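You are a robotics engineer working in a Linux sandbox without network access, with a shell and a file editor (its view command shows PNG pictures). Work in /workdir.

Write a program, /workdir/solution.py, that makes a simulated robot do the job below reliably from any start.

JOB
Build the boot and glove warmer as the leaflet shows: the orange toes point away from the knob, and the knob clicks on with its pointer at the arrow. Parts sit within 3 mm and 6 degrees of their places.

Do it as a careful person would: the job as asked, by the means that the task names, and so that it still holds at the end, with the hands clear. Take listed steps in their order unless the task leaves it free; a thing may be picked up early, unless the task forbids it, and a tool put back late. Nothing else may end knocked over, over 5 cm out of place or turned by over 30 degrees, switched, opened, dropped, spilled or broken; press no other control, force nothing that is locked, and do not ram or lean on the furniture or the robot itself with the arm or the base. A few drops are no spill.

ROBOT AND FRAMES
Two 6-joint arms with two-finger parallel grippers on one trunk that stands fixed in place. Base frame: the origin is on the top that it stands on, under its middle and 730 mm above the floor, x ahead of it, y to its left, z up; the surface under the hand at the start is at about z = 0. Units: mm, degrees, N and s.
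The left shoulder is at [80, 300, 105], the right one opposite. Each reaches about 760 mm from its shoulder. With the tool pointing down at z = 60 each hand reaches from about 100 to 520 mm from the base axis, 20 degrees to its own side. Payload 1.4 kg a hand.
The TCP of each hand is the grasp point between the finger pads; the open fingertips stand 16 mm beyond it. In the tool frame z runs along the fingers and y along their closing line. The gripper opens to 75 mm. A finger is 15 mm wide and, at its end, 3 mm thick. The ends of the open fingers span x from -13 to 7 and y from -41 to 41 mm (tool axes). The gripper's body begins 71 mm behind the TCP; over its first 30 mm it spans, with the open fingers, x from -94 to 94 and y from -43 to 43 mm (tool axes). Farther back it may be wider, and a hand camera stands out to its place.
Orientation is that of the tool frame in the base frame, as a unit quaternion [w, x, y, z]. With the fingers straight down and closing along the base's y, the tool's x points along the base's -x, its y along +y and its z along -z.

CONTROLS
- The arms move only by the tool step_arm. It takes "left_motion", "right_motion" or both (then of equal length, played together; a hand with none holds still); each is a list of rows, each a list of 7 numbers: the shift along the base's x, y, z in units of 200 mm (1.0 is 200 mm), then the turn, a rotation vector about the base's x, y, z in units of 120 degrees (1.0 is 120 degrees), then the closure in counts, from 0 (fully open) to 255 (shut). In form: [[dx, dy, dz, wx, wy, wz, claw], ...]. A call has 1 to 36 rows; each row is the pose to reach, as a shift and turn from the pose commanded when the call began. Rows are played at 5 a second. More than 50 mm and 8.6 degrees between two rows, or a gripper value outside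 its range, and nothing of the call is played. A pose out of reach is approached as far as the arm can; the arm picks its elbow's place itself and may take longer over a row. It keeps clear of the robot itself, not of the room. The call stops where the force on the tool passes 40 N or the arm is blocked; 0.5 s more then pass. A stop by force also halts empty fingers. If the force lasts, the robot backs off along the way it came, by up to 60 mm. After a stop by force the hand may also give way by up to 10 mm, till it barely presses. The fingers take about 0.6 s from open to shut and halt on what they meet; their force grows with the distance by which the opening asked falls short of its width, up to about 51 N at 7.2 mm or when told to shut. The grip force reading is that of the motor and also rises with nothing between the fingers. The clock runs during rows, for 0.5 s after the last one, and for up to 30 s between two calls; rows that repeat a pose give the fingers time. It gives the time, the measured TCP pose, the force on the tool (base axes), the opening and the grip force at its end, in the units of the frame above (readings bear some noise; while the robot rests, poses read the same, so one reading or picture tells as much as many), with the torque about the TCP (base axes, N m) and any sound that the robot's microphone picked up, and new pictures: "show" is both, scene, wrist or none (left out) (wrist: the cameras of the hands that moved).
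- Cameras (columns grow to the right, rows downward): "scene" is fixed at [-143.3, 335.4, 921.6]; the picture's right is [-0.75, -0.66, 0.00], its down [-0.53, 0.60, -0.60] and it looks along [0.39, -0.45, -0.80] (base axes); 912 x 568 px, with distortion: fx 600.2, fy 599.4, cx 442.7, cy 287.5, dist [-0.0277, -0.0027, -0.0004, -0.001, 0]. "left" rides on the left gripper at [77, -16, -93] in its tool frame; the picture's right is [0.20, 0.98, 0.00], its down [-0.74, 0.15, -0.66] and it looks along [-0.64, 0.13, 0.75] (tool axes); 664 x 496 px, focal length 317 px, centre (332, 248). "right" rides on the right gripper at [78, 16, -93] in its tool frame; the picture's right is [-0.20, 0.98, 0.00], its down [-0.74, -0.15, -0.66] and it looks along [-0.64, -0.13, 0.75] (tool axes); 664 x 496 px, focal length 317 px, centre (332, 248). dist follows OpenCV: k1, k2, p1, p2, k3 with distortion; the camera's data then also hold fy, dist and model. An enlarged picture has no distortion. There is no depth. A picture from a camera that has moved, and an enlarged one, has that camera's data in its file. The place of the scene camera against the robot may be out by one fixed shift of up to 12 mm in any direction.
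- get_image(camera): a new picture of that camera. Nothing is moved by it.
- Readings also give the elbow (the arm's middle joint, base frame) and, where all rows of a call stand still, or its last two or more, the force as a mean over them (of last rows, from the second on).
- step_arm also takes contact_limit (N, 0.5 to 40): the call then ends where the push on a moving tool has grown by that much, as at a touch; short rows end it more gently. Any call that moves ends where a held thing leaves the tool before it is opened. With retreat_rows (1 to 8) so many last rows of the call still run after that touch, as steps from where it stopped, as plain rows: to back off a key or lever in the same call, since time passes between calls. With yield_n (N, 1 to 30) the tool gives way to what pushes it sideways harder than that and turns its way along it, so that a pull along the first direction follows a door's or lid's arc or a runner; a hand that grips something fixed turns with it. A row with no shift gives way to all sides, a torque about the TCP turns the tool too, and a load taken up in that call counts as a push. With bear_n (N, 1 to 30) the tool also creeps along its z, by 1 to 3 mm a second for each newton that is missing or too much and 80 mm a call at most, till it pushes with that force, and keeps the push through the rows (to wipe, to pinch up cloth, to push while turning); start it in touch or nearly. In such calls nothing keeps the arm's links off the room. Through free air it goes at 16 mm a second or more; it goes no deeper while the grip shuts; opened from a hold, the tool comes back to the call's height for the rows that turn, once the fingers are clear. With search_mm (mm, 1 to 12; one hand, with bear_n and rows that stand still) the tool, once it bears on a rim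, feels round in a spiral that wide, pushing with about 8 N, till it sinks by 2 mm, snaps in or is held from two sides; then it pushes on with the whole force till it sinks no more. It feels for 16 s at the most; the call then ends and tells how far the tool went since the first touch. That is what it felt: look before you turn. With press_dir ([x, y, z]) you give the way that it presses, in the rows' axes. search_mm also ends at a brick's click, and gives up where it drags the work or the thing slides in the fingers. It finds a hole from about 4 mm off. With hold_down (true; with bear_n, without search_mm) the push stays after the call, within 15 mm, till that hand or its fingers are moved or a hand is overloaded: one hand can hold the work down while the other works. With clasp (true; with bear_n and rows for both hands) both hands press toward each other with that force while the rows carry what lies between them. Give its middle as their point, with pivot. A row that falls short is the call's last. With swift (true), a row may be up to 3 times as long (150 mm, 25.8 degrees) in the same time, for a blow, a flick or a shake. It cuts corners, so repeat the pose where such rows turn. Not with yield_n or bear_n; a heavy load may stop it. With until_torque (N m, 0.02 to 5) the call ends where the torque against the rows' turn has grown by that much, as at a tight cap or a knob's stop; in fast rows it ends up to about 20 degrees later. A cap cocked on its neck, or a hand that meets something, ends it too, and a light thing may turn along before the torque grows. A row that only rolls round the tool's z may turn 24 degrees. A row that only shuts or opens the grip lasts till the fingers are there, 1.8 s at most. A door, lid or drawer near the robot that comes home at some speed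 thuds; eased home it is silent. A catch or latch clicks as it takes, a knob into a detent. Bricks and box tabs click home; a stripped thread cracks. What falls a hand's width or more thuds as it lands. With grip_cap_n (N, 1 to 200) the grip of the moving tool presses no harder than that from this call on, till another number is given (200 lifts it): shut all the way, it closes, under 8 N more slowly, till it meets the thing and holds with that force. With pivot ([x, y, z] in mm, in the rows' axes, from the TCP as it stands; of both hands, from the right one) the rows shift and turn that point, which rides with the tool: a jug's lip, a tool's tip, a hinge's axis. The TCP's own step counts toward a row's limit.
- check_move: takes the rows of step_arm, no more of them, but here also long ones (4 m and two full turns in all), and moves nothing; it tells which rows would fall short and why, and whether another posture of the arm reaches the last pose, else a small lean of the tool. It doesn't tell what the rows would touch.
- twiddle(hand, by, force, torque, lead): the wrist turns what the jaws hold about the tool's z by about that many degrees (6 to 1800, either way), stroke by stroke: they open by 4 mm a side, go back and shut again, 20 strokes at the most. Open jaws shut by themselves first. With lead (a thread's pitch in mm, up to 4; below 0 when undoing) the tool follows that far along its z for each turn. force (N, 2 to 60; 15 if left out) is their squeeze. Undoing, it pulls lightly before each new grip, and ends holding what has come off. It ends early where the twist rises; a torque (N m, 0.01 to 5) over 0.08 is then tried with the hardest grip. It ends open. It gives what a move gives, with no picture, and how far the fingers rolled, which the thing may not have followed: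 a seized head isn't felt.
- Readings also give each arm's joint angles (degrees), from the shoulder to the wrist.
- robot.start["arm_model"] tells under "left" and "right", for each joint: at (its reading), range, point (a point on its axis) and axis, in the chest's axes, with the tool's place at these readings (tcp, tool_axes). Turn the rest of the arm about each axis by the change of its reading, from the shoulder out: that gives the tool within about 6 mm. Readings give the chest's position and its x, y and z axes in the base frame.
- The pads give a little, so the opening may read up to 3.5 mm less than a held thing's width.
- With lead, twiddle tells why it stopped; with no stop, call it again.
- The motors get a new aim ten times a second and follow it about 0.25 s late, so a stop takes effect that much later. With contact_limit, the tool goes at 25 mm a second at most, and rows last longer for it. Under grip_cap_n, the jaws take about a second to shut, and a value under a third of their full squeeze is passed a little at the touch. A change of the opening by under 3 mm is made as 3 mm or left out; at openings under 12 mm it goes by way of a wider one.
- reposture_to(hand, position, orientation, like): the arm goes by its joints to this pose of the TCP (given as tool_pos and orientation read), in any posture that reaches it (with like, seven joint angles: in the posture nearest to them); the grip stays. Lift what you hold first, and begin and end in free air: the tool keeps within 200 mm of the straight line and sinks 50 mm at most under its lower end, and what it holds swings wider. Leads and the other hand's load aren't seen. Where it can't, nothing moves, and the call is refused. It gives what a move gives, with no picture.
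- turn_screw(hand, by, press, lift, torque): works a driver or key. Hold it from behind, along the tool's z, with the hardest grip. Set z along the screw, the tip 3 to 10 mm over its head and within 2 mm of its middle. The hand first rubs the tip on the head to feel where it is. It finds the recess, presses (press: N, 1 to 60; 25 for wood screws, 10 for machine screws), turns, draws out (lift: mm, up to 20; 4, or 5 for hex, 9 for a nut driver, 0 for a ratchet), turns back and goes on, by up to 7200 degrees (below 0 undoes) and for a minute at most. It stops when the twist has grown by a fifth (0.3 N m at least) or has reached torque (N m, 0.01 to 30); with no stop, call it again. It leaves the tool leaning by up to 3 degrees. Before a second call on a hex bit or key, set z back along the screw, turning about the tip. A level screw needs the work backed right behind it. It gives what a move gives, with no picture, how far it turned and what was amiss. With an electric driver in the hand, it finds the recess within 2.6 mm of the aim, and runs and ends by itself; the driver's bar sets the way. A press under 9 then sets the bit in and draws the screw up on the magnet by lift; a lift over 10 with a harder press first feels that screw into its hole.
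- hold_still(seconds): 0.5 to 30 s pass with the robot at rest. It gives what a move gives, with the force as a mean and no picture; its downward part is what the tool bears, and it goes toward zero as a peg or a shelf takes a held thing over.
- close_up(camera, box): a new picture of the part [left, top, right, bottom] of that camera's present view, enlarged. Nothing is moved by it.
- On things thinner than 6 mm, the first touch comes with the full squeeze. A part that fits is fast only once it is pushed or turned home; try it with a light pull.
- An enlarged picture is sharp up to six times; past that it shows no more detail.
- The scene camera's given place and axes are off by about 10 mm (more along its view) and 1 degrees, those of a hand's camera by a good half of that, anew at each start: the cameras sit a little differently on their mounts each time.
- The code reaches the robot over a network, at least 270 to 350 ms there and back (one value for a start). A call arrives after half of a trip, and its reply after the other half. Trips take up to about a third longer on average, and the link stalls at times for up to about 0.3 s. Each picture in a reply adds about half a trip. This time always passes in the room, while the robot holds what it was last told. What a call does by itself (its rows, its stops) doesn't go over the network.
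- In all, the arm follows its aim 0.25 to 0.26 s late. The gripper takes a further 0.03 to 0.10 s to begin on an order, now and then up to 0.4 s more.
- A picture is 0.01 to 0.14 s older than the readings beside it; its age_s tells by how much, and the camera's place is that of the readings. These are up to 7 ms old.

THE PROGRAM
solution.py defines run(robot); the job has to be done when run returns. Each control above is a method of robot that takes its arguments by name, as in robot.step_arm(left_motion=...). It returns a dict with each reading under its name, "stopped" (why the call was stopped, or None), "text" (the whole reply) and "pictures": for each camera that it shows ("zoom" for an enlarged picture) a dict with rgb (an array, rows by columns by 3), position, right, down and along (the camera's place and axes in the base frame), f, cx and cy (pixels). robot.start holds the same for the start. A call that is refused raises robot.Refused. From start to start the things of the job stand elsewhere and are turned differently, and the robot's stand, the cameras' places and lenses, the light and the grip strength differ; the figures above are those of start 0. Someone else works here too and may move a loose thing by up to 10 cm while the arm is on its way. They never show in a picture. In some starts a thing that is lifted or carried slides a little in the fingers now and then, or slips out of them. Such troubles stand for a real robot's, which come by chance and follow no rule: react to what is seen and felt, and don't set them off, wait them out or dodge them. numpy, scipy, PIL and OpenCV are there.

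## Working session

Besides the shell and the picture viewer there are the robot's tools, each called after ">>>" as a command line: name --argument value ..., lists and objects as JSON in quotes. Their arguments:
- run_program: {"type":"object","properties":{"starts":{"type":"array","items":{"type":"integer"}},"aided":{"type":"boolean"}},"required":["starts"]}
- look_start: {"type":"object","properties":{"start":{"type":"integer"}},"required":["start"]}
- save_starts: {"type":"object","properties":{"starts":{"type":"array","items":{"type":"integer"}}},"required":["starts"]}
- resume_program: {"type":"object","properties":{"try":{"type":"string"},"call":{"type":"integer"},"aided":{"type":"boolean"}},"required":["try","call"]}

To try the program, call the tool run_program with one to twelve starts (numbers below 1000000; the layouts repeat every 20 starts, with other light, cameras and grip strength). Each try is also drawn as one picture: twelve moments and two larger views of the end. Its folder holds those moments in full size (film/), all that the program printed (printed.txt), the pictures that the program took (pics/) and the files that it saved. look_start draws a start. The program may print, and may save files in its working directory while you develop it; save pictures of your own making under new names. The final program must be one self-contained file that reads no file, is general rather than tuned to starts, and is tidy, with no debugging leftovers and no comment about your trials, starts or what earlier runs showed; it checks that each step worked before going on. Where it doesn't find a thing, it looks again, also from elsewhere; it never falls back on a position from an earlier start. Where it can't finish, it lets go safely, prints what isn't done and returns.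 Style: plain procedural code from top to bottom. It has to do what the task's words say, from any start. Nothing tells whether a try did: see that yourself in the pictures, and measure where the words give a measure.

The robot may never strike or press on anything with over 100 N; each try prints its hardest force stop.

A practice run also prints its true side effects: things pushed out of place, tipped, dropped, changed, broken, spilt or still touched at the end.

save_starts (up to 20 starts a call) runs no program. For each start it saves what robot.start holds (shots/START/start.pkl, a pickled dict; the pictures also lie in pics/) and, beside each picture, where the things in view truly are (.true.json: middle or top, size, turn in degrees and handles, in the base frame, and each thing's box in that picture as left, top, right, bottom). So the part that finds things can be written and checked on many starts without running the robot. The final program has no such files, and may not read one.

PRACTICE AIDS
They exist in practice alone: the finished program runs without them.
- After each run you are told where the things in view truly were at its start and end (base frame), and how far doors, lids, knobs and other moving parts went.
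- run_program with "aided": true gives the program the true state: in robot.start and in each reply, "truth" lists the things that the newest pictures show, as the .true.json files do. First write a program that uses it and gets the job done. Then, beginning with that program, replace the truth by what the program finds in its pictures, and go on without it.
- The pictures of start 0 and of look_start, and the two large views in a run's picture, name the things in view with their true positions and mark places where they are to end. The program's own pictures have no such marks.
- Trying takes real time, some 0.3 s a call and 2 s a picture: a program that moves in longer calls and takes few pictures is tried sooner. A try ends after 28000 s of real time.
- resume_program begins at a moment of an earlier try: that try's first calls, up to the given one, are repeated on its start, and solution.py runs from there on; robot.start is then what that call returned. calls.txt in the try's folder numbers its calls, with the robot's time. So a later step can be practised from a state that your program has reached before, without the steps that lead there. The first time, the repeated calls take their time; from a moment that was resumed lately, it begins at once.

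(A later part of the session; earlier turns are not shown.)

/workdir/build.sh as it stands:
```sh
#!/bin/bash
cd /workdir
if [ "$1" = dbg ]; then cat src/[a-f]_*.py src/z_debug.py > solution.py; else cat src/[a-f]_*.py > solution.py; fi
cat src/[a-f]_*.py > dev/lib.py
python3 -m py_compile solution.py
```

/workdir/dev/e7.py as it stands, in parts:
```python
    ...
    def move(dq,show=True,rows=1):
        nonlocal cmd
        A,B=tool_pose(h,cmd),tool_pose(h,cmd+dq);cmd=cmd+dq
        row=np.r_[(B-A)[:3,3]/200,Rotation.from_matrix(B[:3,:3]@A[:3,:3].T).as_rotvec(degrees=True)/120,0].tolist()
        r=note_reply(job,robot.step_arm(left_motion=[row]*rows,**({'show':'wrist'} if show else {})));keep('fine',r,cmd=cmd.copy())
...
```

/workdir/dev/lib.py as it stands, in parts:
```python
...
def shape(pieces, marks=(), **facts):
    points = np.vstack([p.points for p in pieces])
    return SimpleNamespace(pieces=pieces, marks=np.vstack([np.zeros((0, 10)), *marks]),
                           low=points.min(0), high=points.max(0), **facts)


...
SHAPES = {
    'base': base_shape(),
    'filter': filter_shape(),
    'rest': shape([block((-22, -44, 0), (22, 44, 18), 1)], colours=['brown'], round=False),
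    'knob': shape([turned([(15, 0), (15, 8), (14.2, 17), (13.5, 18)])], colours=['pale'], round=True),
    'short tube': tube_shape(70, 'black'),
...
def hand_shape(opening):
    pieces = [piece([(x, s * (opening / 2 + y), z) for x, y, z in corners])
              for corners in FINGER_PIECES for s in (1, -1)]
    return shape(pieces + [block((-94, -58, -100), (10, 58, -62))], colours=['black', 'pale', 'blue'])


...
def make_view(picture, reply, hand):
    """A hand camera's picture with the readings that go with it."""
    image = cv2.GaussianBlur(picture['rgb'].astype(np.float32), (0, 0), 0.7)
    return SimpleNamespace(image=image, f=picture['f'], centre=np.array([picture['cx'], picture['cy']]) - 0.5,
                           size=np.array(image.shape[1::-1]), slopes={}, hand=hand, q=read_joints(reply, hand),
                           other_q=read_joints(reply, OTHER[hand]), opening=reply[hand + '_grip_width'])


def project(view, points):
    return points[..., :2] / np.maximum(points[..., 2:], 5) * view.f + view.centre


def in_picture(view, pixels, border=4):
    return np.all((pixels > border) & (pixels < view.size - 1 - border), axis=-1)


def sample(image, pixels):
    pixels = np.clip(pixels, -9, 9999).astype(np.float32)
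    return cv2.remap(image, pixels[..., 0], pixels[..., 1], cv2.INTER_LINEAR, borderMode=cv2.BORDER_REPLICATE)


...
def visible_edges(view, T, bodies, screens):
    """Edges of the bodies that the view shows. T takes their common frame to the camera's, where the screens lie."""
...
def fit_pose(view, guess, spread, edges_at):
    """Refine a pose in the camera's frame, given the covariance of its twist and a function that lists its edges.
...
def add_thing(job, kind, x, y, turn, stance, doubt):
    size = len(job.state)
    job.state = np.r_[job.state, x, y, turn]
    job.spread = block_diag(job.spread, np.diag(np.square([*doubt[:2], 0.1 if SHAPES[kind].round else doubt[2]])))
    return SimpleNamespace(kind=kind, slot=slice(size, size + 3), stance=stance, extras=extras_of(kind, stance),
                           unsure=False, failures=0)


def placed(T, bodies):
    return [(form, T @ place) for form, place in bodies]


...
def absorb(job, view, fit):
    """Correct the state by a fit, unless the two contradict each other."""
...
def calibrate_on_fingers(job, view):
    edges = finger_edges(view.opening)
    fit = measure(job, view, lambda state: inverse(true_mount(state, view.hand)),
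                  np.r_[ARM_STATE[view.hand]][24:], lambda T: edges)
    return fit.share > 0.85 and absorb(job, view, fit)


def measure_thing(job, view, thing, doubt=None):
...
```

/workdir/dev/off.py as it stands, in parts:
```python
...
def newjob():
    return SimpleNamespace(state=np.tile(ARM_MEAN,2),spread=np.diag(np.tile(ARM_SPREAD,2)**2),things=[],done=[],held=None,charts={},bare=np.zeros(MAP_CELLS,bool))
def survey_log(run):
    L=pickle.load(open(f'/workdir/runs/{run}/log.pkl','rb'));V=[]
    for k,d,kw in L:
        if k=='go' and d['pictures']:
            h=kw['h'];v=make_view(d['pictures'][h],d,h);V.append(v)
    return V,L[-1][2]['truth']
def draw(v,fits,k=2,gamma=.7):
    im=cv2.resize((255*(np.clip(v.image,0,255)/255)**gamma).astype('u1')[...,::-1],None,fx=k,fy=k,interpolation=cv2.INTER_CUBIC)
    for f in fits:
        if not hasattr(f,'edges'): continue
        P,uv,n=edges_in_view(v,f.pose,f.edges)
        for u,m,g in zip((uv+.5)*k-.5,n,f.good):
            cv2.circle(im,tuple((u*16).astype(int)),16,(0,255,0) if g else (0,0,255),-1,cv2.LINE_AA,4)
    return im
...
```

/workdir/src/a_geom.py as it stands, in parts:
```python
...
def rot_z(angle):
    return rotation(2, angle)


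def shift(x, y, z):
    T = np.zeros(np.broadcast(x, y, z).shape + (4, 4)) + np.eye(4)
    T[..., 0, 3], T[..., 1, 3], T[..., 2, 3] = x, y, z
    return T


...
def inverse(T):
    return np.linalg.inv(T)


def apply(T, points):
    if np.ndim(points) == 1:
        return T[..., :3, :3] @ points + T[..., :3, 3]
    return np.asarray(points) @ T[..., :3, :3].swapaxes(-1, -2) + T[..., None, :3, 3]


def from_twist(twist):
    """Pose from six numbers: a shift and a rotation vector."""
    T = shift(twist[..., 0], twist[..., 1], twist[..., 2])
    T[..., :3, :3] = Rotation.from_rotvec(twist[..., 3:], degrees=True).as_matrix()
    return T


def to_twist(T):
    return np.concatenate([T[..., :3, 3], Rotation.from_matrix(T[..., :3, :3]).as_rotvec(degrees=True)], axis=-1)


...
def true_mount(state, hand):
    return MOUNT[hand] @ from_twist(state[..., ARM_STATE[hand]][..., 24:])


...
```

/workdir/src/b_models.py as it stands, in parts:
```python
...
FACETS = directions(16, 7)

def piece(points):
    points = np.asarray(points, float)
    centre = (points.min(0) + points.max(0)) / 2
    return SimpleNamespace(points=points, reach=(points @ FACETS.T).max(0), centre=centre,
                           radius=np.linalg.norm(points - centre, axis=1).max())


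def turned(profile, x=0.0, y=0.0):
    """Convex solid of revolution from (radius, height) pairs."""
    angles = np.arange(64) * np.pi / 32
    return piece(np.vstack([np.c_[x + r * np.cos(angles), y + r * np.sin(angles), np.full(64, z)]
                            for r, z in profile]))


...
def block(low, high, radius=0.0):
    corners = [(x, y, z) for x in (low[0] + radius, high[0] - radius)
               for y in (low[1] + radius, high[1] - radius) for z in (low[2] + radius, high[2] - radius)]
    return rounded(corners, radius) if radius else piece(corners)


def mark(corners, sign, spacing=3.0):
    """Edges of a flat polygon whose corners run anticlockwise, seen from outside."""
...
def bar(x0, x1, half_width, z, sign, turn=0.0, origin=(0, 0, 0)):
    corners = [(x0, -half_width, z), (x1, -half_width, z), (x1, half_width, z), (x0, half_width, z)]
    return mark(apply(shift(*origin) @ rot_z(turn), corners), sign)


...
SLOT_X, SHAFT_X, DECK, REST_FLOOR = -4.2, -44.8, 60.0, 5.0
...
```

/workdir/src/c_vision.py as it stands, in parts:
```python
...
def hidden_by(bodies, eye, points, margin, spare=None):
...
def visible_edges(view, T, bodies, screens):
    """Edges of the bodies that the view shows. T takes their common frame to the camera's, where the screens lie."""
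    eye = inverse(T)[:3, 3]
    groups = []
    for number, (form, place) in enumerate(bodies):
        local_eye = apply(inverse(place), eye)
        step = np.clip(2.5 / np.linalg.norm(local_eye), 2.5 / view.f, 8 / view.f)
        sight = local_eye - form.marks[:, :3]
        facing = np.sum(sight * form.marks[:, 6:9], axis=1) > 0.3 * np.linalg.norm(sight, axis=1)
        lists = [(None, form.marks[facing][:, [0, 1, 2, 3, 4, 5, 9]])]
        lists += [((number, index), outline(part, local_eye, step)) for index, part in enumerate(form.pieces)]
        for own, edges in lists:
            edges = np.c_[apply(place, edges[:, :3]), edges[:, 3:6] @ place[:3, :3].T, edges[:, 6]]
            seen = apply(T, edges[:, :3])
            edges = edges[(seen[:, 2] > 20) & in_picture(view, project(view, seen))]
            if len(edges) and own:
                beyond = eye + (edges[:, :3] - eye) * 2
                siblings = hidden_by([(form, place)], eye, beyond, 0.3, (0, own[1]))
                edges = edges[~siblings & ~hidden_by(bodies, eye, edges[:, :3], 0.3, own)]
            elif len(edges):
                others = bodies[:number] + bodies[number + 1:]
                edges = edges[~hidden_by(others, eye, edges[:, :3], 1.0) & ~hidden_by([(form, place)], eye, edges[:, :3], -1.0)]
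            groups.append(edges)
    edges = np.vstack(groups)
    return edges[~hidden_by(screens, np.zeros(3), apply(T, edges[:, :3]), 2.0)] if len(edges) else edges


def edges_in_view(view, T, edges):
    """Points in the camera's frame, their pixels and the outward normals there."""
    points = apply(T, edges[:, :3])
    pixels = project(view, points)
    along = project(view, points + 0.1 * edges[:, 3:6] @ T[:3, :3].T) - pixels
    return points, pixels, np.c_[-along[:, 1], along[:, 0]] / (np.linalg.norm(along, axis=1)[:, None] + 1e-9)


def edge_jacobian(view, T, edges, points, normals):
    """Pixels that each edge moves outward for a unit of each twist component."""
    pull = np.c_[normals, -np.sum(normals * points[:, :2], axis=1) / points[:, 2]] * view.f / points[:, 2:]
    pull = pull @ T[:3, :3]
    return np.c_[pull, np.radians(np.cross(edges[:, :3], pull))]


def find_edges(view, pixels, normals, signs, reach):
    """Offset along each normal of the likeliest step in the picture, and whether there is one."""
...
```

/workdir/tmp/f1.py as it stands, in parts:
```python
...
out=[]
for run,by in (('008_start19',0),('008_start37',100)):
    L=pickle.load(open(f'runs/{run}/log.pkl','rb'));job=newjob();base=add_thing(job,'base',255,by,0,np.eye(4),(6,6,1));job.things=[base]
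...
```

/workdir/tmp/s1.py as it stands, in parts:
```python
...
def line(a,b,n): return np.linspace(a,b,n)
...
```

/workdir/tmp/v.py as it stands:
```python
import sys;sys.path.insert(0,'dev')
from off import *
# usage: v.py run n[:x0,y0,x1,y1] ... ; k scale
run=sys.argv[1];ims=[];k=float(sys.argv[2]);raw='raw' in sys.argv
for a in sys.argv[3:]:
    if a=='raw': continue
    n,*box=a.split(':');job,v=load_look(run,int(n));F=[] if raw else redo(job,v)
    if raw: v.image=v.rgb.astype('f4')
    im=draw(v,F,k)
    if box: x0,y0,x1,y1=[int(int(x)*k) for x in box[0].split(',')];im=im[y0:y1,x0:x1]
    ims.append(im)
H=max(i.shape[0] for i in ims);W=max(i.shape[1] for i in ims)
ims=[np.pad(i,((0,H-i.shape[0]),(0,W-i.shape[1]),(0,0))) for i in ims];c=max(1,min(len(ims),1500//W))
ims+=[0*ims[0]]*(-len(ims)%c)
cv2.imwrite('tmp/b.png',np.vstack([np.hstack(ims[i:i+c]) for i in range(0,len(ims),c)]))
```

View /workdir/tmp/a.png

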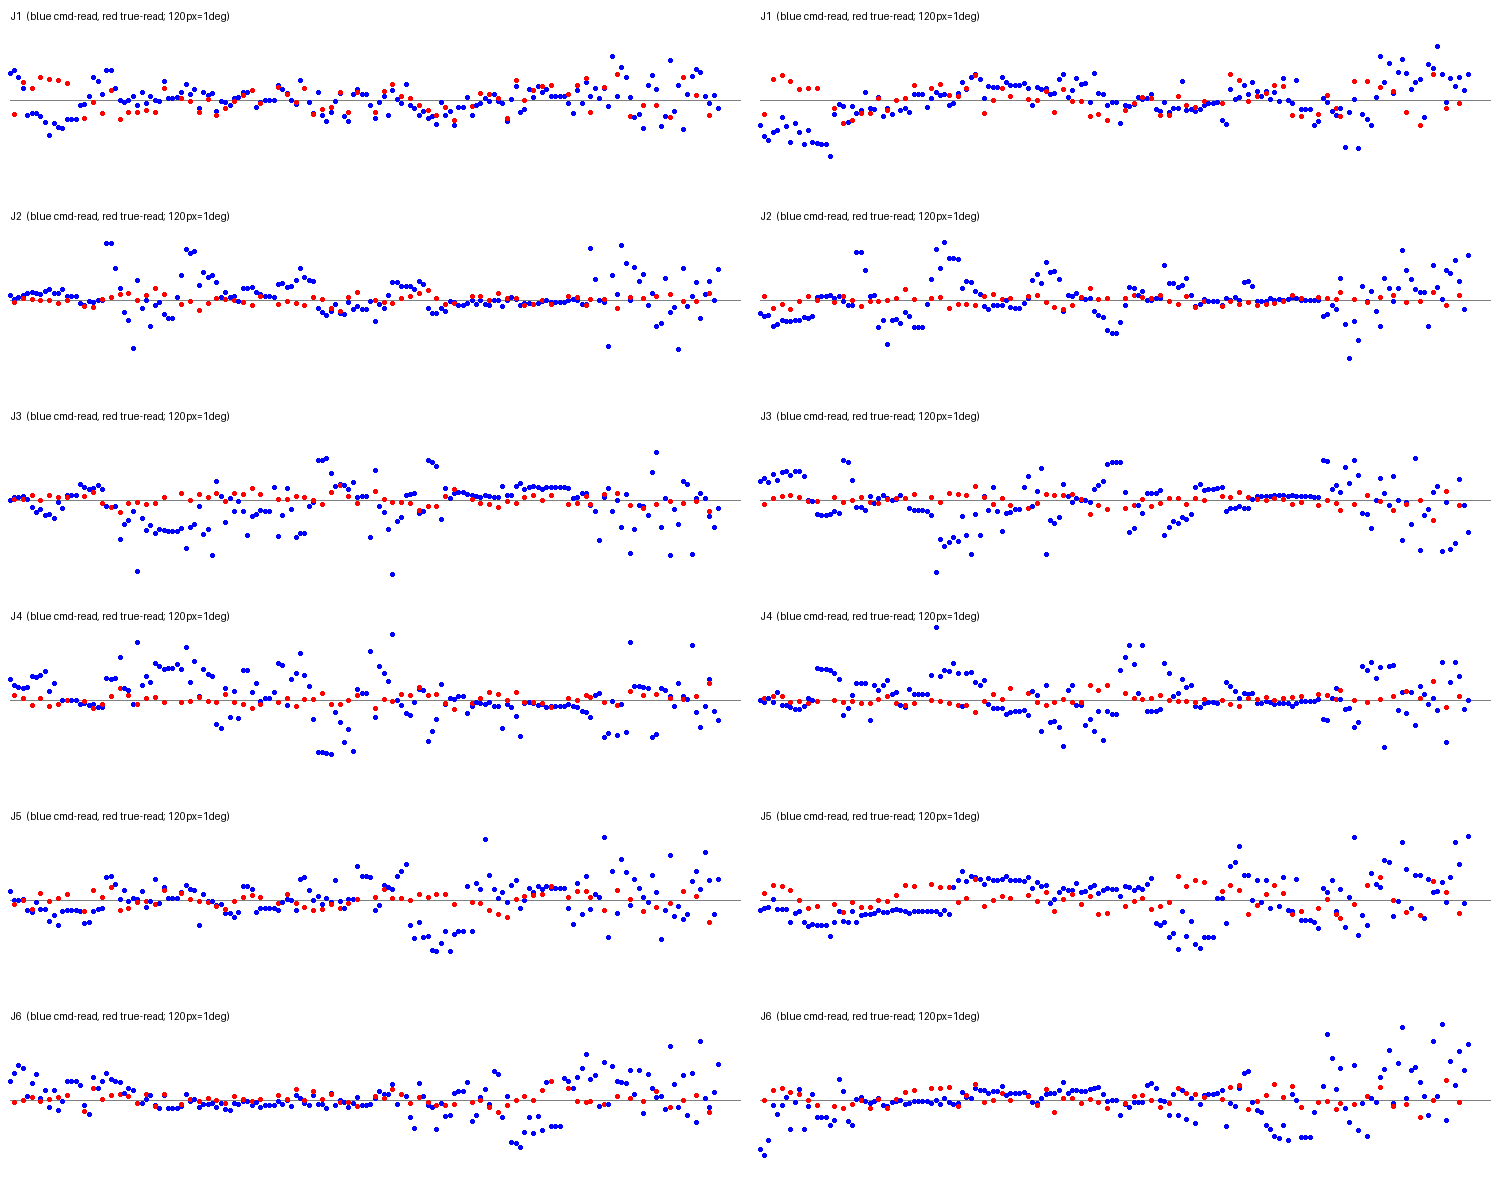

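```bash
cd /workdir
cat > tmp/f2.py <<'E'
import sys;sys.path.insert(0,'dev')
from off import *
L=pickle.load(open('runs/008_start37/log.pkl','rb'));W=[i for i,l in enumerate(L) if l['tag']=='wide'];print(W)
ims=[L[i]['pics']['left']['rgb'] for i in W]
ims+=[0*ims[0]]*(4-len(ims))
cv2.imwrite('tmp/a.png',np.vstack([np.hstack(ims[:2]),np.hstack(ims[2:4])])[...,::-1])
i=W[int(sys.argv[1])];z=[L[i+k]['pics']['zoom']['rgb'] for k in range(1,5)]
cv2.imwrite('tmp/b.png',(255*(np.vstack([np.hstack(z[:2]),np.hstack(z[2:])])[...,::-1]/255)**.7).astype('u1'))
E
python3 tmp/f2.py 1
```

```text
[162, 167, 172, 177]
```

View /workdir/tmp/b.png

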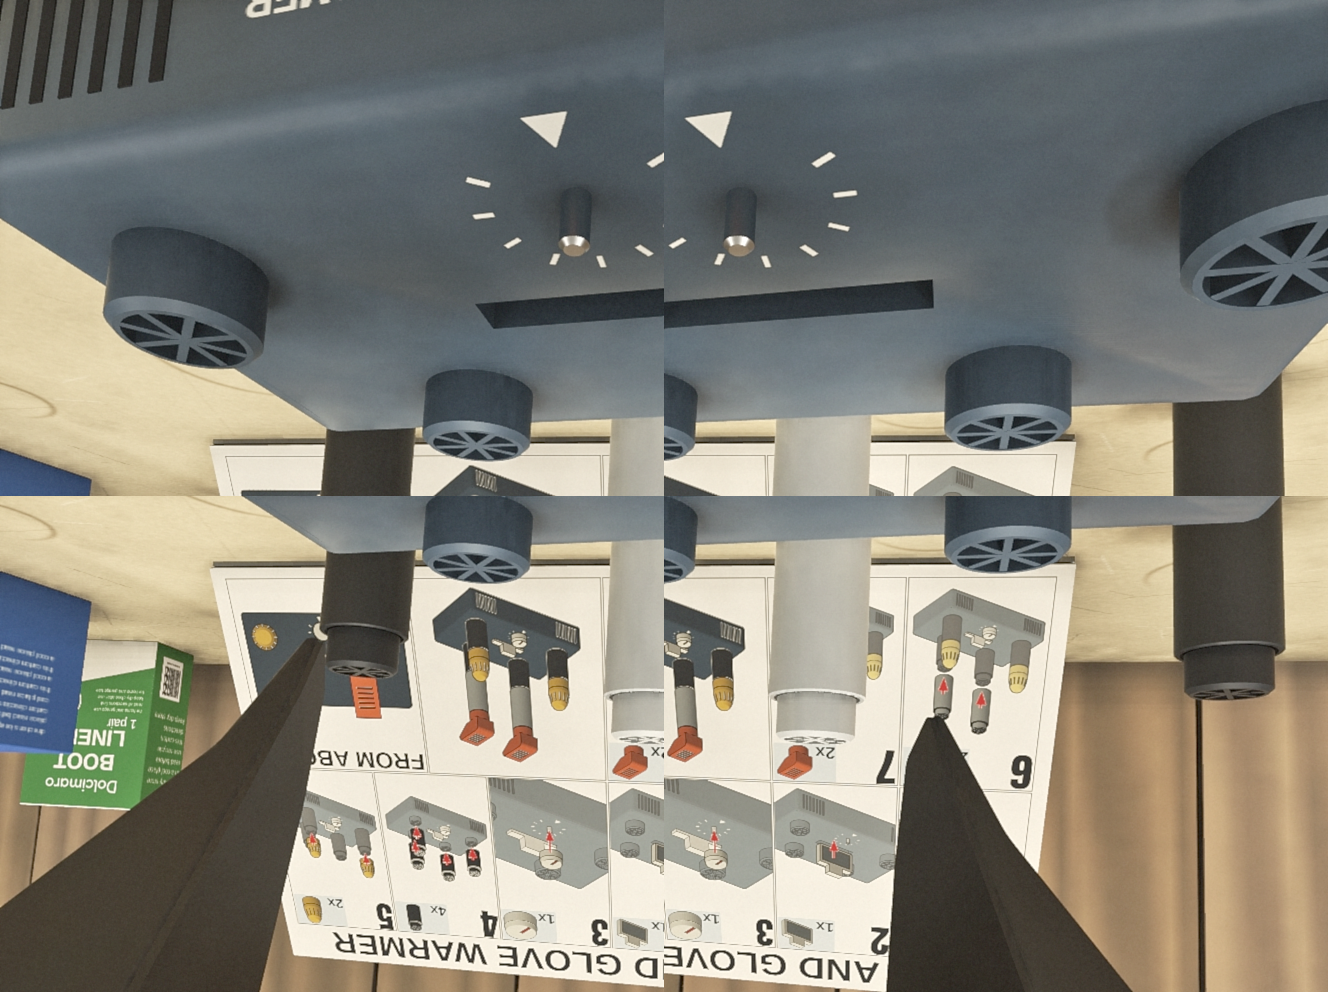

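```bash
cd /workdir && cat > tmp/f3.py <<'E'
import sys;sys.path.insert(0,'dev')
from off import *
def marks_only(view,T0,spread=(3,3,3,1.5,1.5,1.5)):
    def ed(T):
        e=visible_edges(view,T,[(SHAPES['base'],np.eye(4))],placed(inverse(true_mount(job.state,'left')),[(hand_shape(75),np.eye(4))]));return e[e[:,6]!=0]
    return fit_pose(view,T0,np.diag(np.square(spread)),ed)
def rect(v,T,o,u,w,nu,nw,k=5):
    a,b=np.meshgrid(np.arange(nu*k)/k,np.arange(nw*k)/k);P=np.array(o)+a[...,None]*np.array(u)+b[...,None]*np.array(w)
    px=project(v,apply(T,P));im=sample(v.image,px)*in_picture(v,px,0)[...,None]
    return im
def grid(im,o,n,k=5,step=10):
    im=(255*(im/255)**.6).astype('u1')[...,::-1].copy()
    for i in range(0,im.shape[1]//k):
        if (o[0]+i)%step==0: cv2.line(im,(i*k,0),(i*k,6),(0,0,255));cv2.putText(im,str(o[0]+i),(i*k-10,18),0,.35,(0,255,255))
    for i in range(0,im.shape[0]//k):
        if (o[1]-i)%step==0: cv2.line(im,(0,i*k),(im.shape[1],i*k),(0,0,255));cv2.putText(im,str(o[1]-i),(2,i*k-2),0,.35,(0,255,255))
    return im
rows=[]
for run,by in (('008_start19',0),('008_start37',100)):
    L=pickle.load(open(f'runs/{run}/log.pkl','rb'));job=newjob();base=add_thing(job,'base',255,by,0,np.eye(4),(6,6,1));job.things=[base]
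    for i,l in enumerate(L):
        if l['tag']!='wide': continue
        v=make_view(l['pics']['left'],l['r'],'left');calibrate_on_fingers(job,v);f=measure_thing(job,v,base);absorb(job,v,f)
        g=marks_only(v,f.pose);print(run,i,f.share,g.share,g.count,to_twist(inverse(f.pose)@g.pose),inverse(g.pose)[:3,3])
        eye=inverse(g.pose)[:3,3]
        if eye[0]<-120:
            im=rect(v,g.pose,(-75,-140,70),(0,1,0),(0,0,-1),280,80)
            for k in range(1,5):
                z=make_view(L[i+k]['pics']['zoom'],l['r'],'left');m=rect(z,g.pose,(-75,-140,70),(0,1,0),(0,0,-1),280,80);im=np.where(m>0,m,im)
            rows.append(grid(im,(-140,70),0))
cv2.imwrite('tmp/a.png',np.vstack(rows[:3]))
E
python3 tmp/f3.py
```

```text
008_start19 162 0.8661800486618005 0.9069767441860465 195 [-0.   0.2  0.5 -0.  -0.3  0.1] [-107.8   89.1  221.6]
008_start19 167 0.8627858627858628 0.8109965635738832 236 [-0.1  0.   0.3 -0.  -0.2  0.1] [-203.5   27.9  171.8]
008_start19 172 0.7361963190184049 0.7966804979253111 192 [-0.3  0.5  0.5 -0.  -0.2  0.1] [-158.9  167.8  173.3]
008_start19 177 0.9758064516129032 0.9813084112149533 105 [ 0.1  0.6  0.7  0.   0.1 -0.2] [-41.5  75.9 224.5]
008_start37 162 0.948905109489051 0.9359605911330049 190 [-0.1 -0.   0.1 -0.   0.  -0.1] [-88.7  91.7 212.1]
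008_start37 167 0.8957446808510638 0.8419243986254296 245 [ 0.1 -0.   0.1 -0.  -0.2  0. ] [-184.    41.2  159.6]
008_start37 172 0.8294930875576036 0.9179487179487179 179 [ 0.3 -0.3  0.2 -0.2 -0.1  0.1] [-136.9  176.   159.3]
008_start37 177 0.9703389830508474 1.0 102 [ 0.   0.9  0.9  0.3  0.2 -0.2] [-17.3  73.2 216.1]
```

View /workdir/tmp/a.png

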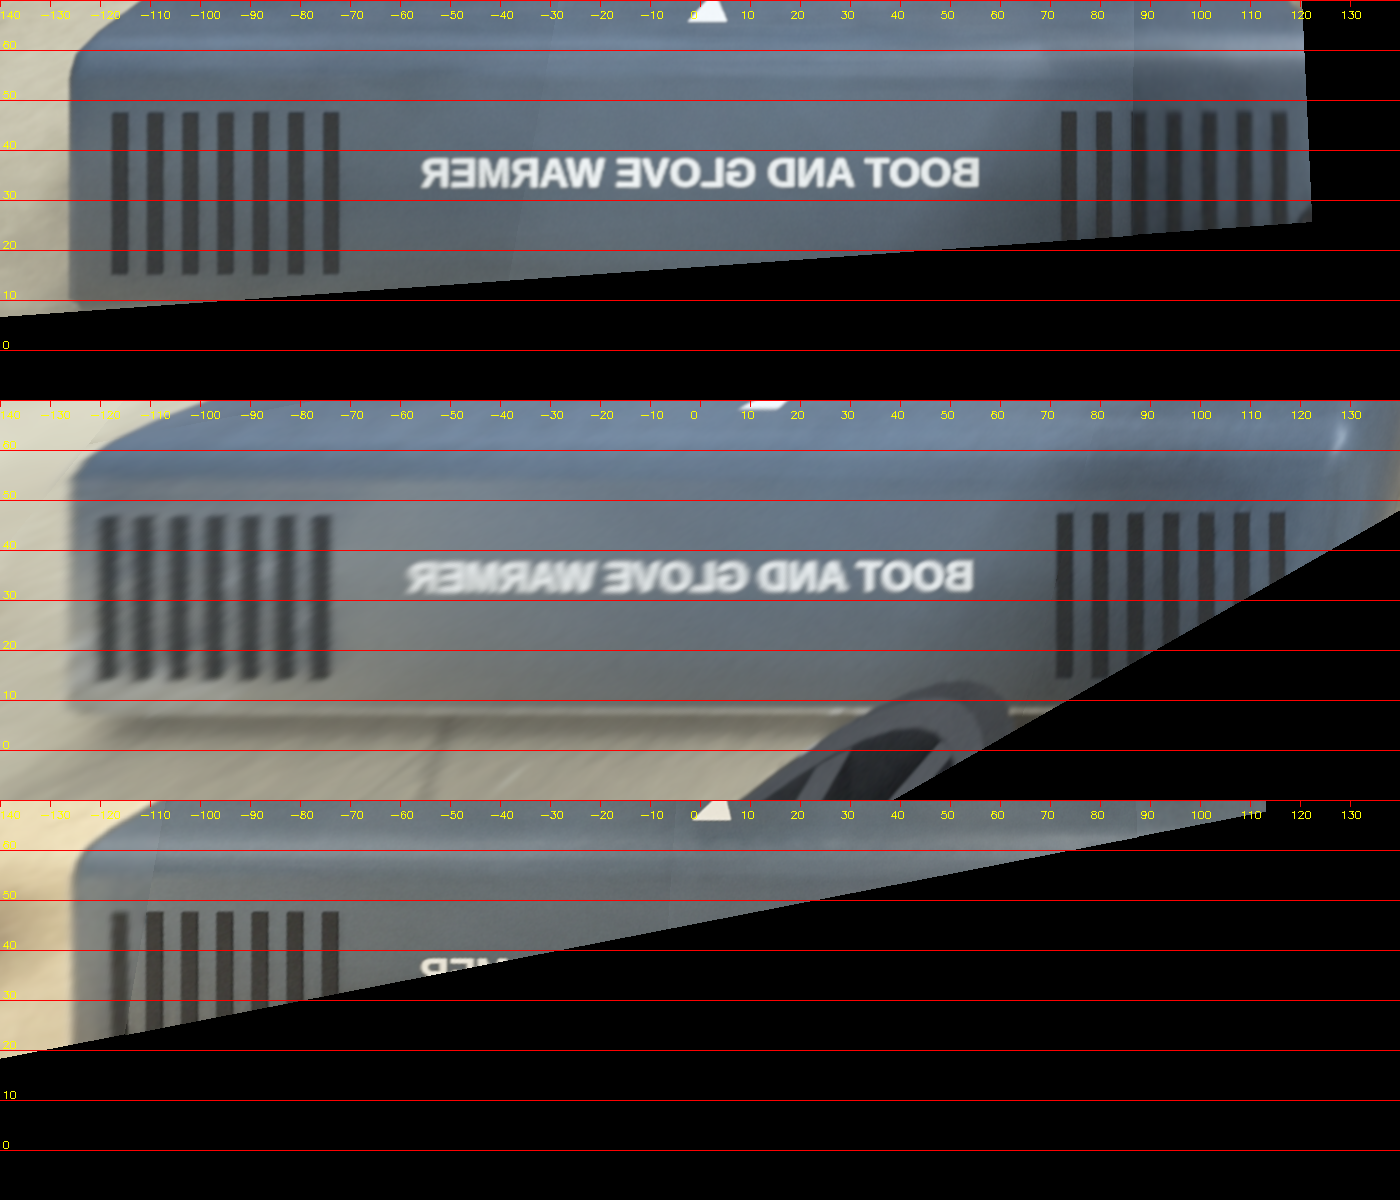

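```bash
cd /workdir && python3 - <<'E'
p='/workdir/src/b_models.py';s=open(p).read()
s=s.replace('''def piece(points):
    points = np.asarray(points, float)
    centre = (points.min(0) + points.max(0)) / 2
    return SimpleNamespace(points=points, reach=(points @ FACETS.T).max(0), centre=centre,
                           radius=np.linalg.norm(points - centre, axis=1).max())


def turned(profile, x=0.0, y=0.0):''','''def piece(points, distinct=False):
    """Convex hull of the points. A distinct piece stands out even from the rest of its shape."""
    points = np.asarray(points, float)
    centre = (points.min(0) + points.max(0)) / 2
    return SimpleNamespace(points=points, reach=(points @ FACETS.T).max(0), centre=centre,
                           radius=np.linalg.norm(points - centre, axis=1).max(), distinct=distinct)


def turned(profile, x=0.0, y=0.0, distinct=False):''')
s=s.replace('''                            for r, z in profile]))''','''                            for r, z in profile]), distinct)''')
open(p,'w').write(s)
p='/workdir/src/c_vision.py';s=open(p).read()
s=s.replace('''            if len(edges) and own:
''','''            if len(edges) and own and not form.pieces[own[1]].distinct:
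''')
s=s.replace('''                edges = edges[~hidden_by(others, eye, edges[:, :3], 1.0) & ~hidden_by([(form, place)], eye, edges[:, :3], -1.0)]''','''                edges = edges[~hidden_by(others, eye, edges[:, :3], 1.0)]
                edges = edges[~hidden_by([(form, place)], eye, edges[:, :3], -1.0, own and (0, own[1]))]''')
open(p,'w').write(s)
E
./build.sh dbg
cat > dev/ba.py <<'E'
from off import *
def bundle(build,P,groups,prior=1.0,iters=6,fixed=(),pose_prior=(3,3,3,2,2,2),quiet=False):
    """groups: list of dict(views, T, screens)"""
    names=[k for k in P if k not in fixed];P=dict(P);P0=dict(P)
    for g in groups: g.setdefault('T0',g['T'])
    for it in range(iters):
        form=build(SimpleNamespace(**P));alt=[build(SimpleNamespace(**{**P,k:P[k]+1e-3})) for k in names]
        n=len(names)+6*len(groups);H=np.zeros((n,n));b=np.zeros(n);stat=[]
        for gi,g in enumerate(groups):
            T=g['T'];g['fits']=[]
            for v in g['views']:
                e=visible_edges(v,T,[(form,np.eye(4))],g['screens'])
                if len(e)<3: continue
                pts,px,nn=edges_in_view(v,T,e);mm=pts[:,2]/v.f
                reach=max(2,round((1.6 if it<2 else .9)/np.median(mm)))
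                off,found=find_edges(v,px,nn,e[:,6],reach)
                Jp=edge_jacobian(v,T,e,pts,nn);N=Jp[:,:3];J=np.zeros((len(e),n));J[:,len(names)+6*gi:][:,:6]=Jp
                m=e[:,6]!=0
                if m.any():
                    idx=cKDTree(form.marks[:,:3]).query(e[m,:3])[1]
                    for k,f in enumerate(alt):
                        if len(f.marks)==len(form.marks): J[m,k]=np.sum((f.marks[idx,:3]-form.marks[idx,:3])*N[m],1)/1e-3
                if (~m).any():
                    No=N[~m];here=np.sum(No*e[~m,:3],1);S=np.array([(No@p.points.T).max(1) for p in form.pieces])
                    dist=np.array([abs((e[~m,:3]@FACETS.T-p.reach).max(1)) for p in form.pieces])
                    which=(abs(S-here)+dist).argmin(0)
                    for k,f in enumerate(alt):
                        d=np.zeros(len(No))
                        for pi in set(which):
                            w=which==pi;p0=form.pieces[pi].points
                            sc=No[w]@p0.T;sc=sc-sc.max(1,keepdims=True);dd=np.linalg.norm(e[~m,:3][w][:,None]-p0,axis=2)
                            wt=np.exp(sc/np.linalg.norm(No[w],axis=1)[:,None]/.03)/(dd+.3);wt/=wt.sum(1,keepdims=True)
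                            d[w]=np.sum(wt*(No[w]@(f.pieces[pi].points-p0).T),1)/1e-3
                        J[~m,k]=d
                sig=np.hypot(.35,(.35 if it<2 else .12)/mm);w=found/sig**2/(1+(off/sig/1.5)**2)**2
                H+=J.T@(J*w[:,None]);b+=J.T@(w*off);stat.append((off*mm)[found])
                g['fits'].append(SimpleNamespace(view=v,pose=T,edges=e,good=found&(abs(off)<1.5*sig)))
            s=slice(len(names)+6*gi,len(names)+6*gi+6);K=g.get('K',np.diag(1/np.square(pose_prior)));H[s,s]+=K;b[s]-=K@to_twist(inverse(g['T0'])@T)
        for k,nm in enumerate(names): H[k,k]+=1/prior**2;b[k]-=(P[nm]-P0[nm])/prior**2
        x=np.linalg.solve(H,b)
        for k,nm in enumerate(names): P[nm]+=x[k]
        for gi,g in enumerate(groups): g['T']=g['T']@from_twist(x[len(names)+6*gi:][:6])
    sd=np.sqrt(np.diag(np.linalg.inv(H)));r=np.concatenate(stat)
    print('median |res| mm %.3f n %d'%(np.median(abs(r)),len(r)));print(', '.join('%s=%.2f(%.2f)'%(nm,P[nm],sd[k]) for k,nm in enumerate(names)))
    return P
def sheet(fits,path='tmp/b.png',cols=2,k=1):
    ims=[draw(f.view,[f],k) for f in fits];ims+=[0*ims[0]]*(-len(ims)%cols)
    cv2.imwrite(path,np.vstack([np.hstack(ims[i:i+cols]) for i in range(0,len(ims),cols)]))
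E
cat > tmp/f4.py <<'E'
import sys;sys.path.insert(0,'dev')
from ba import *
def build(p):
    seats=[(p.fx,p.fy),(p.fx,-p.fy),(p.rx,p.ry),(p.rx,-p.ry)];marks=[]
    for x,y in seats:
        rows=[]
        for k in range(8):
            for angle in (15,30):
                T=shift(x,y,DECK+p.sh)@rot_z(45*k+angle);rows.append([*apply(T,(p.gr,0,0)),*T[:3,1],0,0,1,1])
            T=shift(x,y,DECK+p.sh)@rot_z(45*k)
            for r in (6.5,11.): rows+=[[*apply(T,(r,p.sw*s,0)),*T[:3,0]*s,0,0,1,1] for s in (1,-1)]
        marks.append(np.array(rows))
    marks+=[bar(p.t0,p.t1,p.tw,DECK,-1,30*k,(p.shaft,0,0)) for k in range(-4,5)]
    marks.append(mark([(p.shaft-p.a0,0,DECK),(p.shaft-p.a1,p.aw,DECK),(p.shaft-p.a1,-p.aw,DECK)],-1,2.5))
    marks.append(bar(p.slot-p.sx,p.slot+p.sx,p.sy,DECK,1))
    for s in (1,-1):
        for k in range(7):
            y=s*(p.v0+k*p.vp);x=p.x0-p.vd
            marks.append(mark([(x,y+p.vw,p.vz0),(x,y-p.vw,p.vz0),(x,y-p.vw,p.vz1),(x,y+p.vw,p.vz1)],1,12))
    pieces=[block((p.x0,-p.hy,p.z0),(p.x1,p.hy,DECK),p.r)]+[turned([(p.sr,DECK),(p.sr,DECK+p.sh-p.ch),(p.sr-p.cw,DECK+p.sh)],x,y,True) for x,y in seats]
    pieces.append(turned([(p.kr,DECK),(p.kr,DECK+p.kh-1.2),(p.kr-1.2,DECK+p.kh)],p.shaft,0,True))
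    return shape(pieces,marks)
P=dict(fx=-36,fy=97,rx=41.6,ry=55,sh=18,gr=13.3,sw=1.15,t0=18,t1=22.1,tw=.85,shaft=-44.8,a0=15.5,a1=24,aw=4.2,slot=-4.2,sx=6.35,sy=35.35,v0=74,vp=7,vw=1.6,vz0=15,vz1=47.6,vd=0,x0=-75,x1=75,hy=130,z0=3.5,r=6,sr=17,ch=2,cw=1.8,kr=3,kh=13)
G=[]
for run,by in (('008_start19',0),('008_start37',100)):
    L=pickle.load(open(f'runs/{run}/log.pkl','rb'));job=newjob();base=add_thing(job,'base',255,by,0,np.eye(4),(6,6,1));job.things=[base]
    for i,l in enumerate(L):
        if l['tag']!='wide': continue
        v=make_view(l['pics']['left'],l['r'],'left');calibrate_on_fingers(job,v);f=measure_thing(job,v,base);absorb(job,v,f)
        G.append(dict(views=[v]+[make_view(L[i+k]['pics']['zoom'],l['r'],'left') for k in range(1,5)],T=f.pose,screens=placed(inverse(true_mount(job.state,'left')),[(hand_shape(75),np.eye(4))])))
P=bundle(build,P,G,fixed=('fx','fy'),iters=9)
sheet([G[1]['fits'][k] for k in (1,2)]+[G[6]['fits'][k] for k in (1,2)]+[G[4]['fits'][k] for k in (1,2)])
E
python3 tmp/f4.py
```

```text
median |res| mm 0.081 n 10485
rx=41.97(0.02), ry=54.98(0.01), sh=17.81(0.01), gr=13.31(0.01), sw=1.16(0.01), t0=17.75(0.02), t1=22.31(0.02), tw=0.82(0.02), shaft=-43.75(0.02), a0=15.93(0.14), a1=24.37(0.03), aw=4.30(0.07), slot=-3.94(0.02), sx=6.47(0.01), sy=35.47(0.02), v0=73.56(0.03), vp=7.00(0.01), vw=1.66(0.02), vz0=15.62(0.06), vz1=48.05(0.04), vd=0.23(0.03), x0=-74.88(0.02), x1=74.64(0.04), hy=129.75(0.03), z0=3.85(0.06), r=5.91(0.05), sr=16.93(0.01), ch=1.78(0.02), cw=1.82(0.02), kr=3.25(0.03), kh=12.16(0.39)
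```

View /workdir/tmp/b.png

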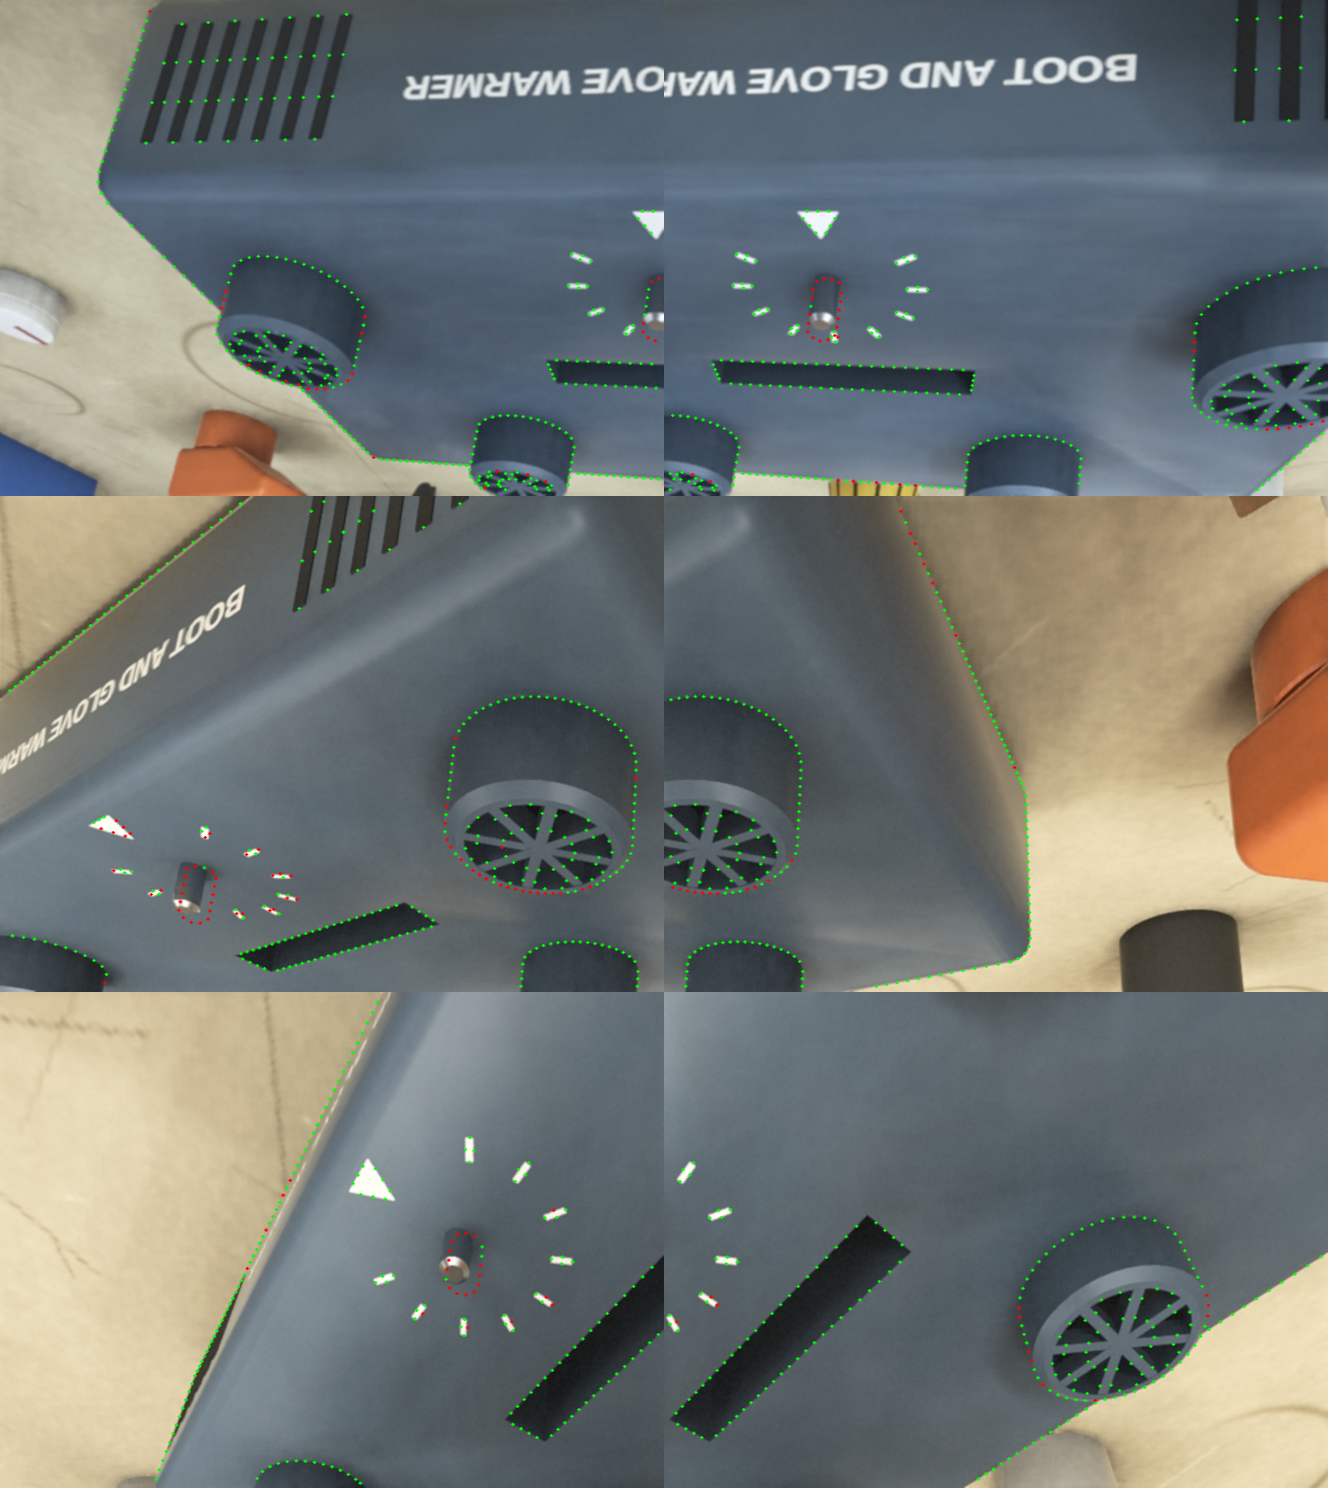

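```bash
cd /workdir && sed -i 's/bar(p.t0,p.t1,p.tw,DECK,-1,30\*k,(p.shaft,0,0))/bar(p.t0,p.t1,p.tw,DECK+p.tz,-1,p.tp*k,(p.dial,0,0))/; s/mark(\[(p.shaft-p.a0,0,DECK),(p.shaft-p.a1,p.aw,DECK),(p.shaft-p.a1,-p.aw,DECK)\]/mark([(p.dial-p.a0,0,DECK+p.tz),(p.dial-p.a1,p.aw,DECK+p.tz),(p.dial-p.a1,-p.aw,DECK+p.tz)]/; s/P=dict(fx=-36/P=dict(tz=.3,tp=30,dial=-44.5,fx=-36/; s/shaft=-44.8/shaft=-45/; s/kh=13/kh=12/; s/rx=41.6/rx=42/; s/slot=-4.2/slot=-4/' tmp/f4.py && sed -i "s/^sheet.*/sheet([G[6]['fits'][1],G[4]['fits'][1]])/" tmp/f4.py && python3 tmp/f4.py
```

```text
median |res| mm 0.077 n 10642
tz=0.35(0.02), tp=29.98(0.02), dial=-44.03(0.03), rx=41.97(0.02), ry=54.99(0.01), sh=17.84(0.01), gr=13.31(0.01), sw=1.15(0.01), t0=17.73(0.02), t1=22.30(0.02), tw=0.80(0.01), shaft=-45.95(0.02), a0=15.92(0.13), a1=24.30(0.04), aw=4.30(0.07), slot=-3.94(0.02), sx=6.47(0.01), sy=35.49(0.02), v0=73.54(0.03), vp=7.00(0.01), vw=1.65(0.02), vz0=15.71(0.06), vz1=48.14(0.04), vd=0.25(0.03), x0=-74.91(0.02), x1=74.69(0.04), hy=129.81(0.03), z0=3.80(0.05), r=5.96(0.05), sr=16.92(0.01), ch=1.75(0.02), cw=1.80(0.02), kr=2.99(0.01), kh=11.15(0.04)
```

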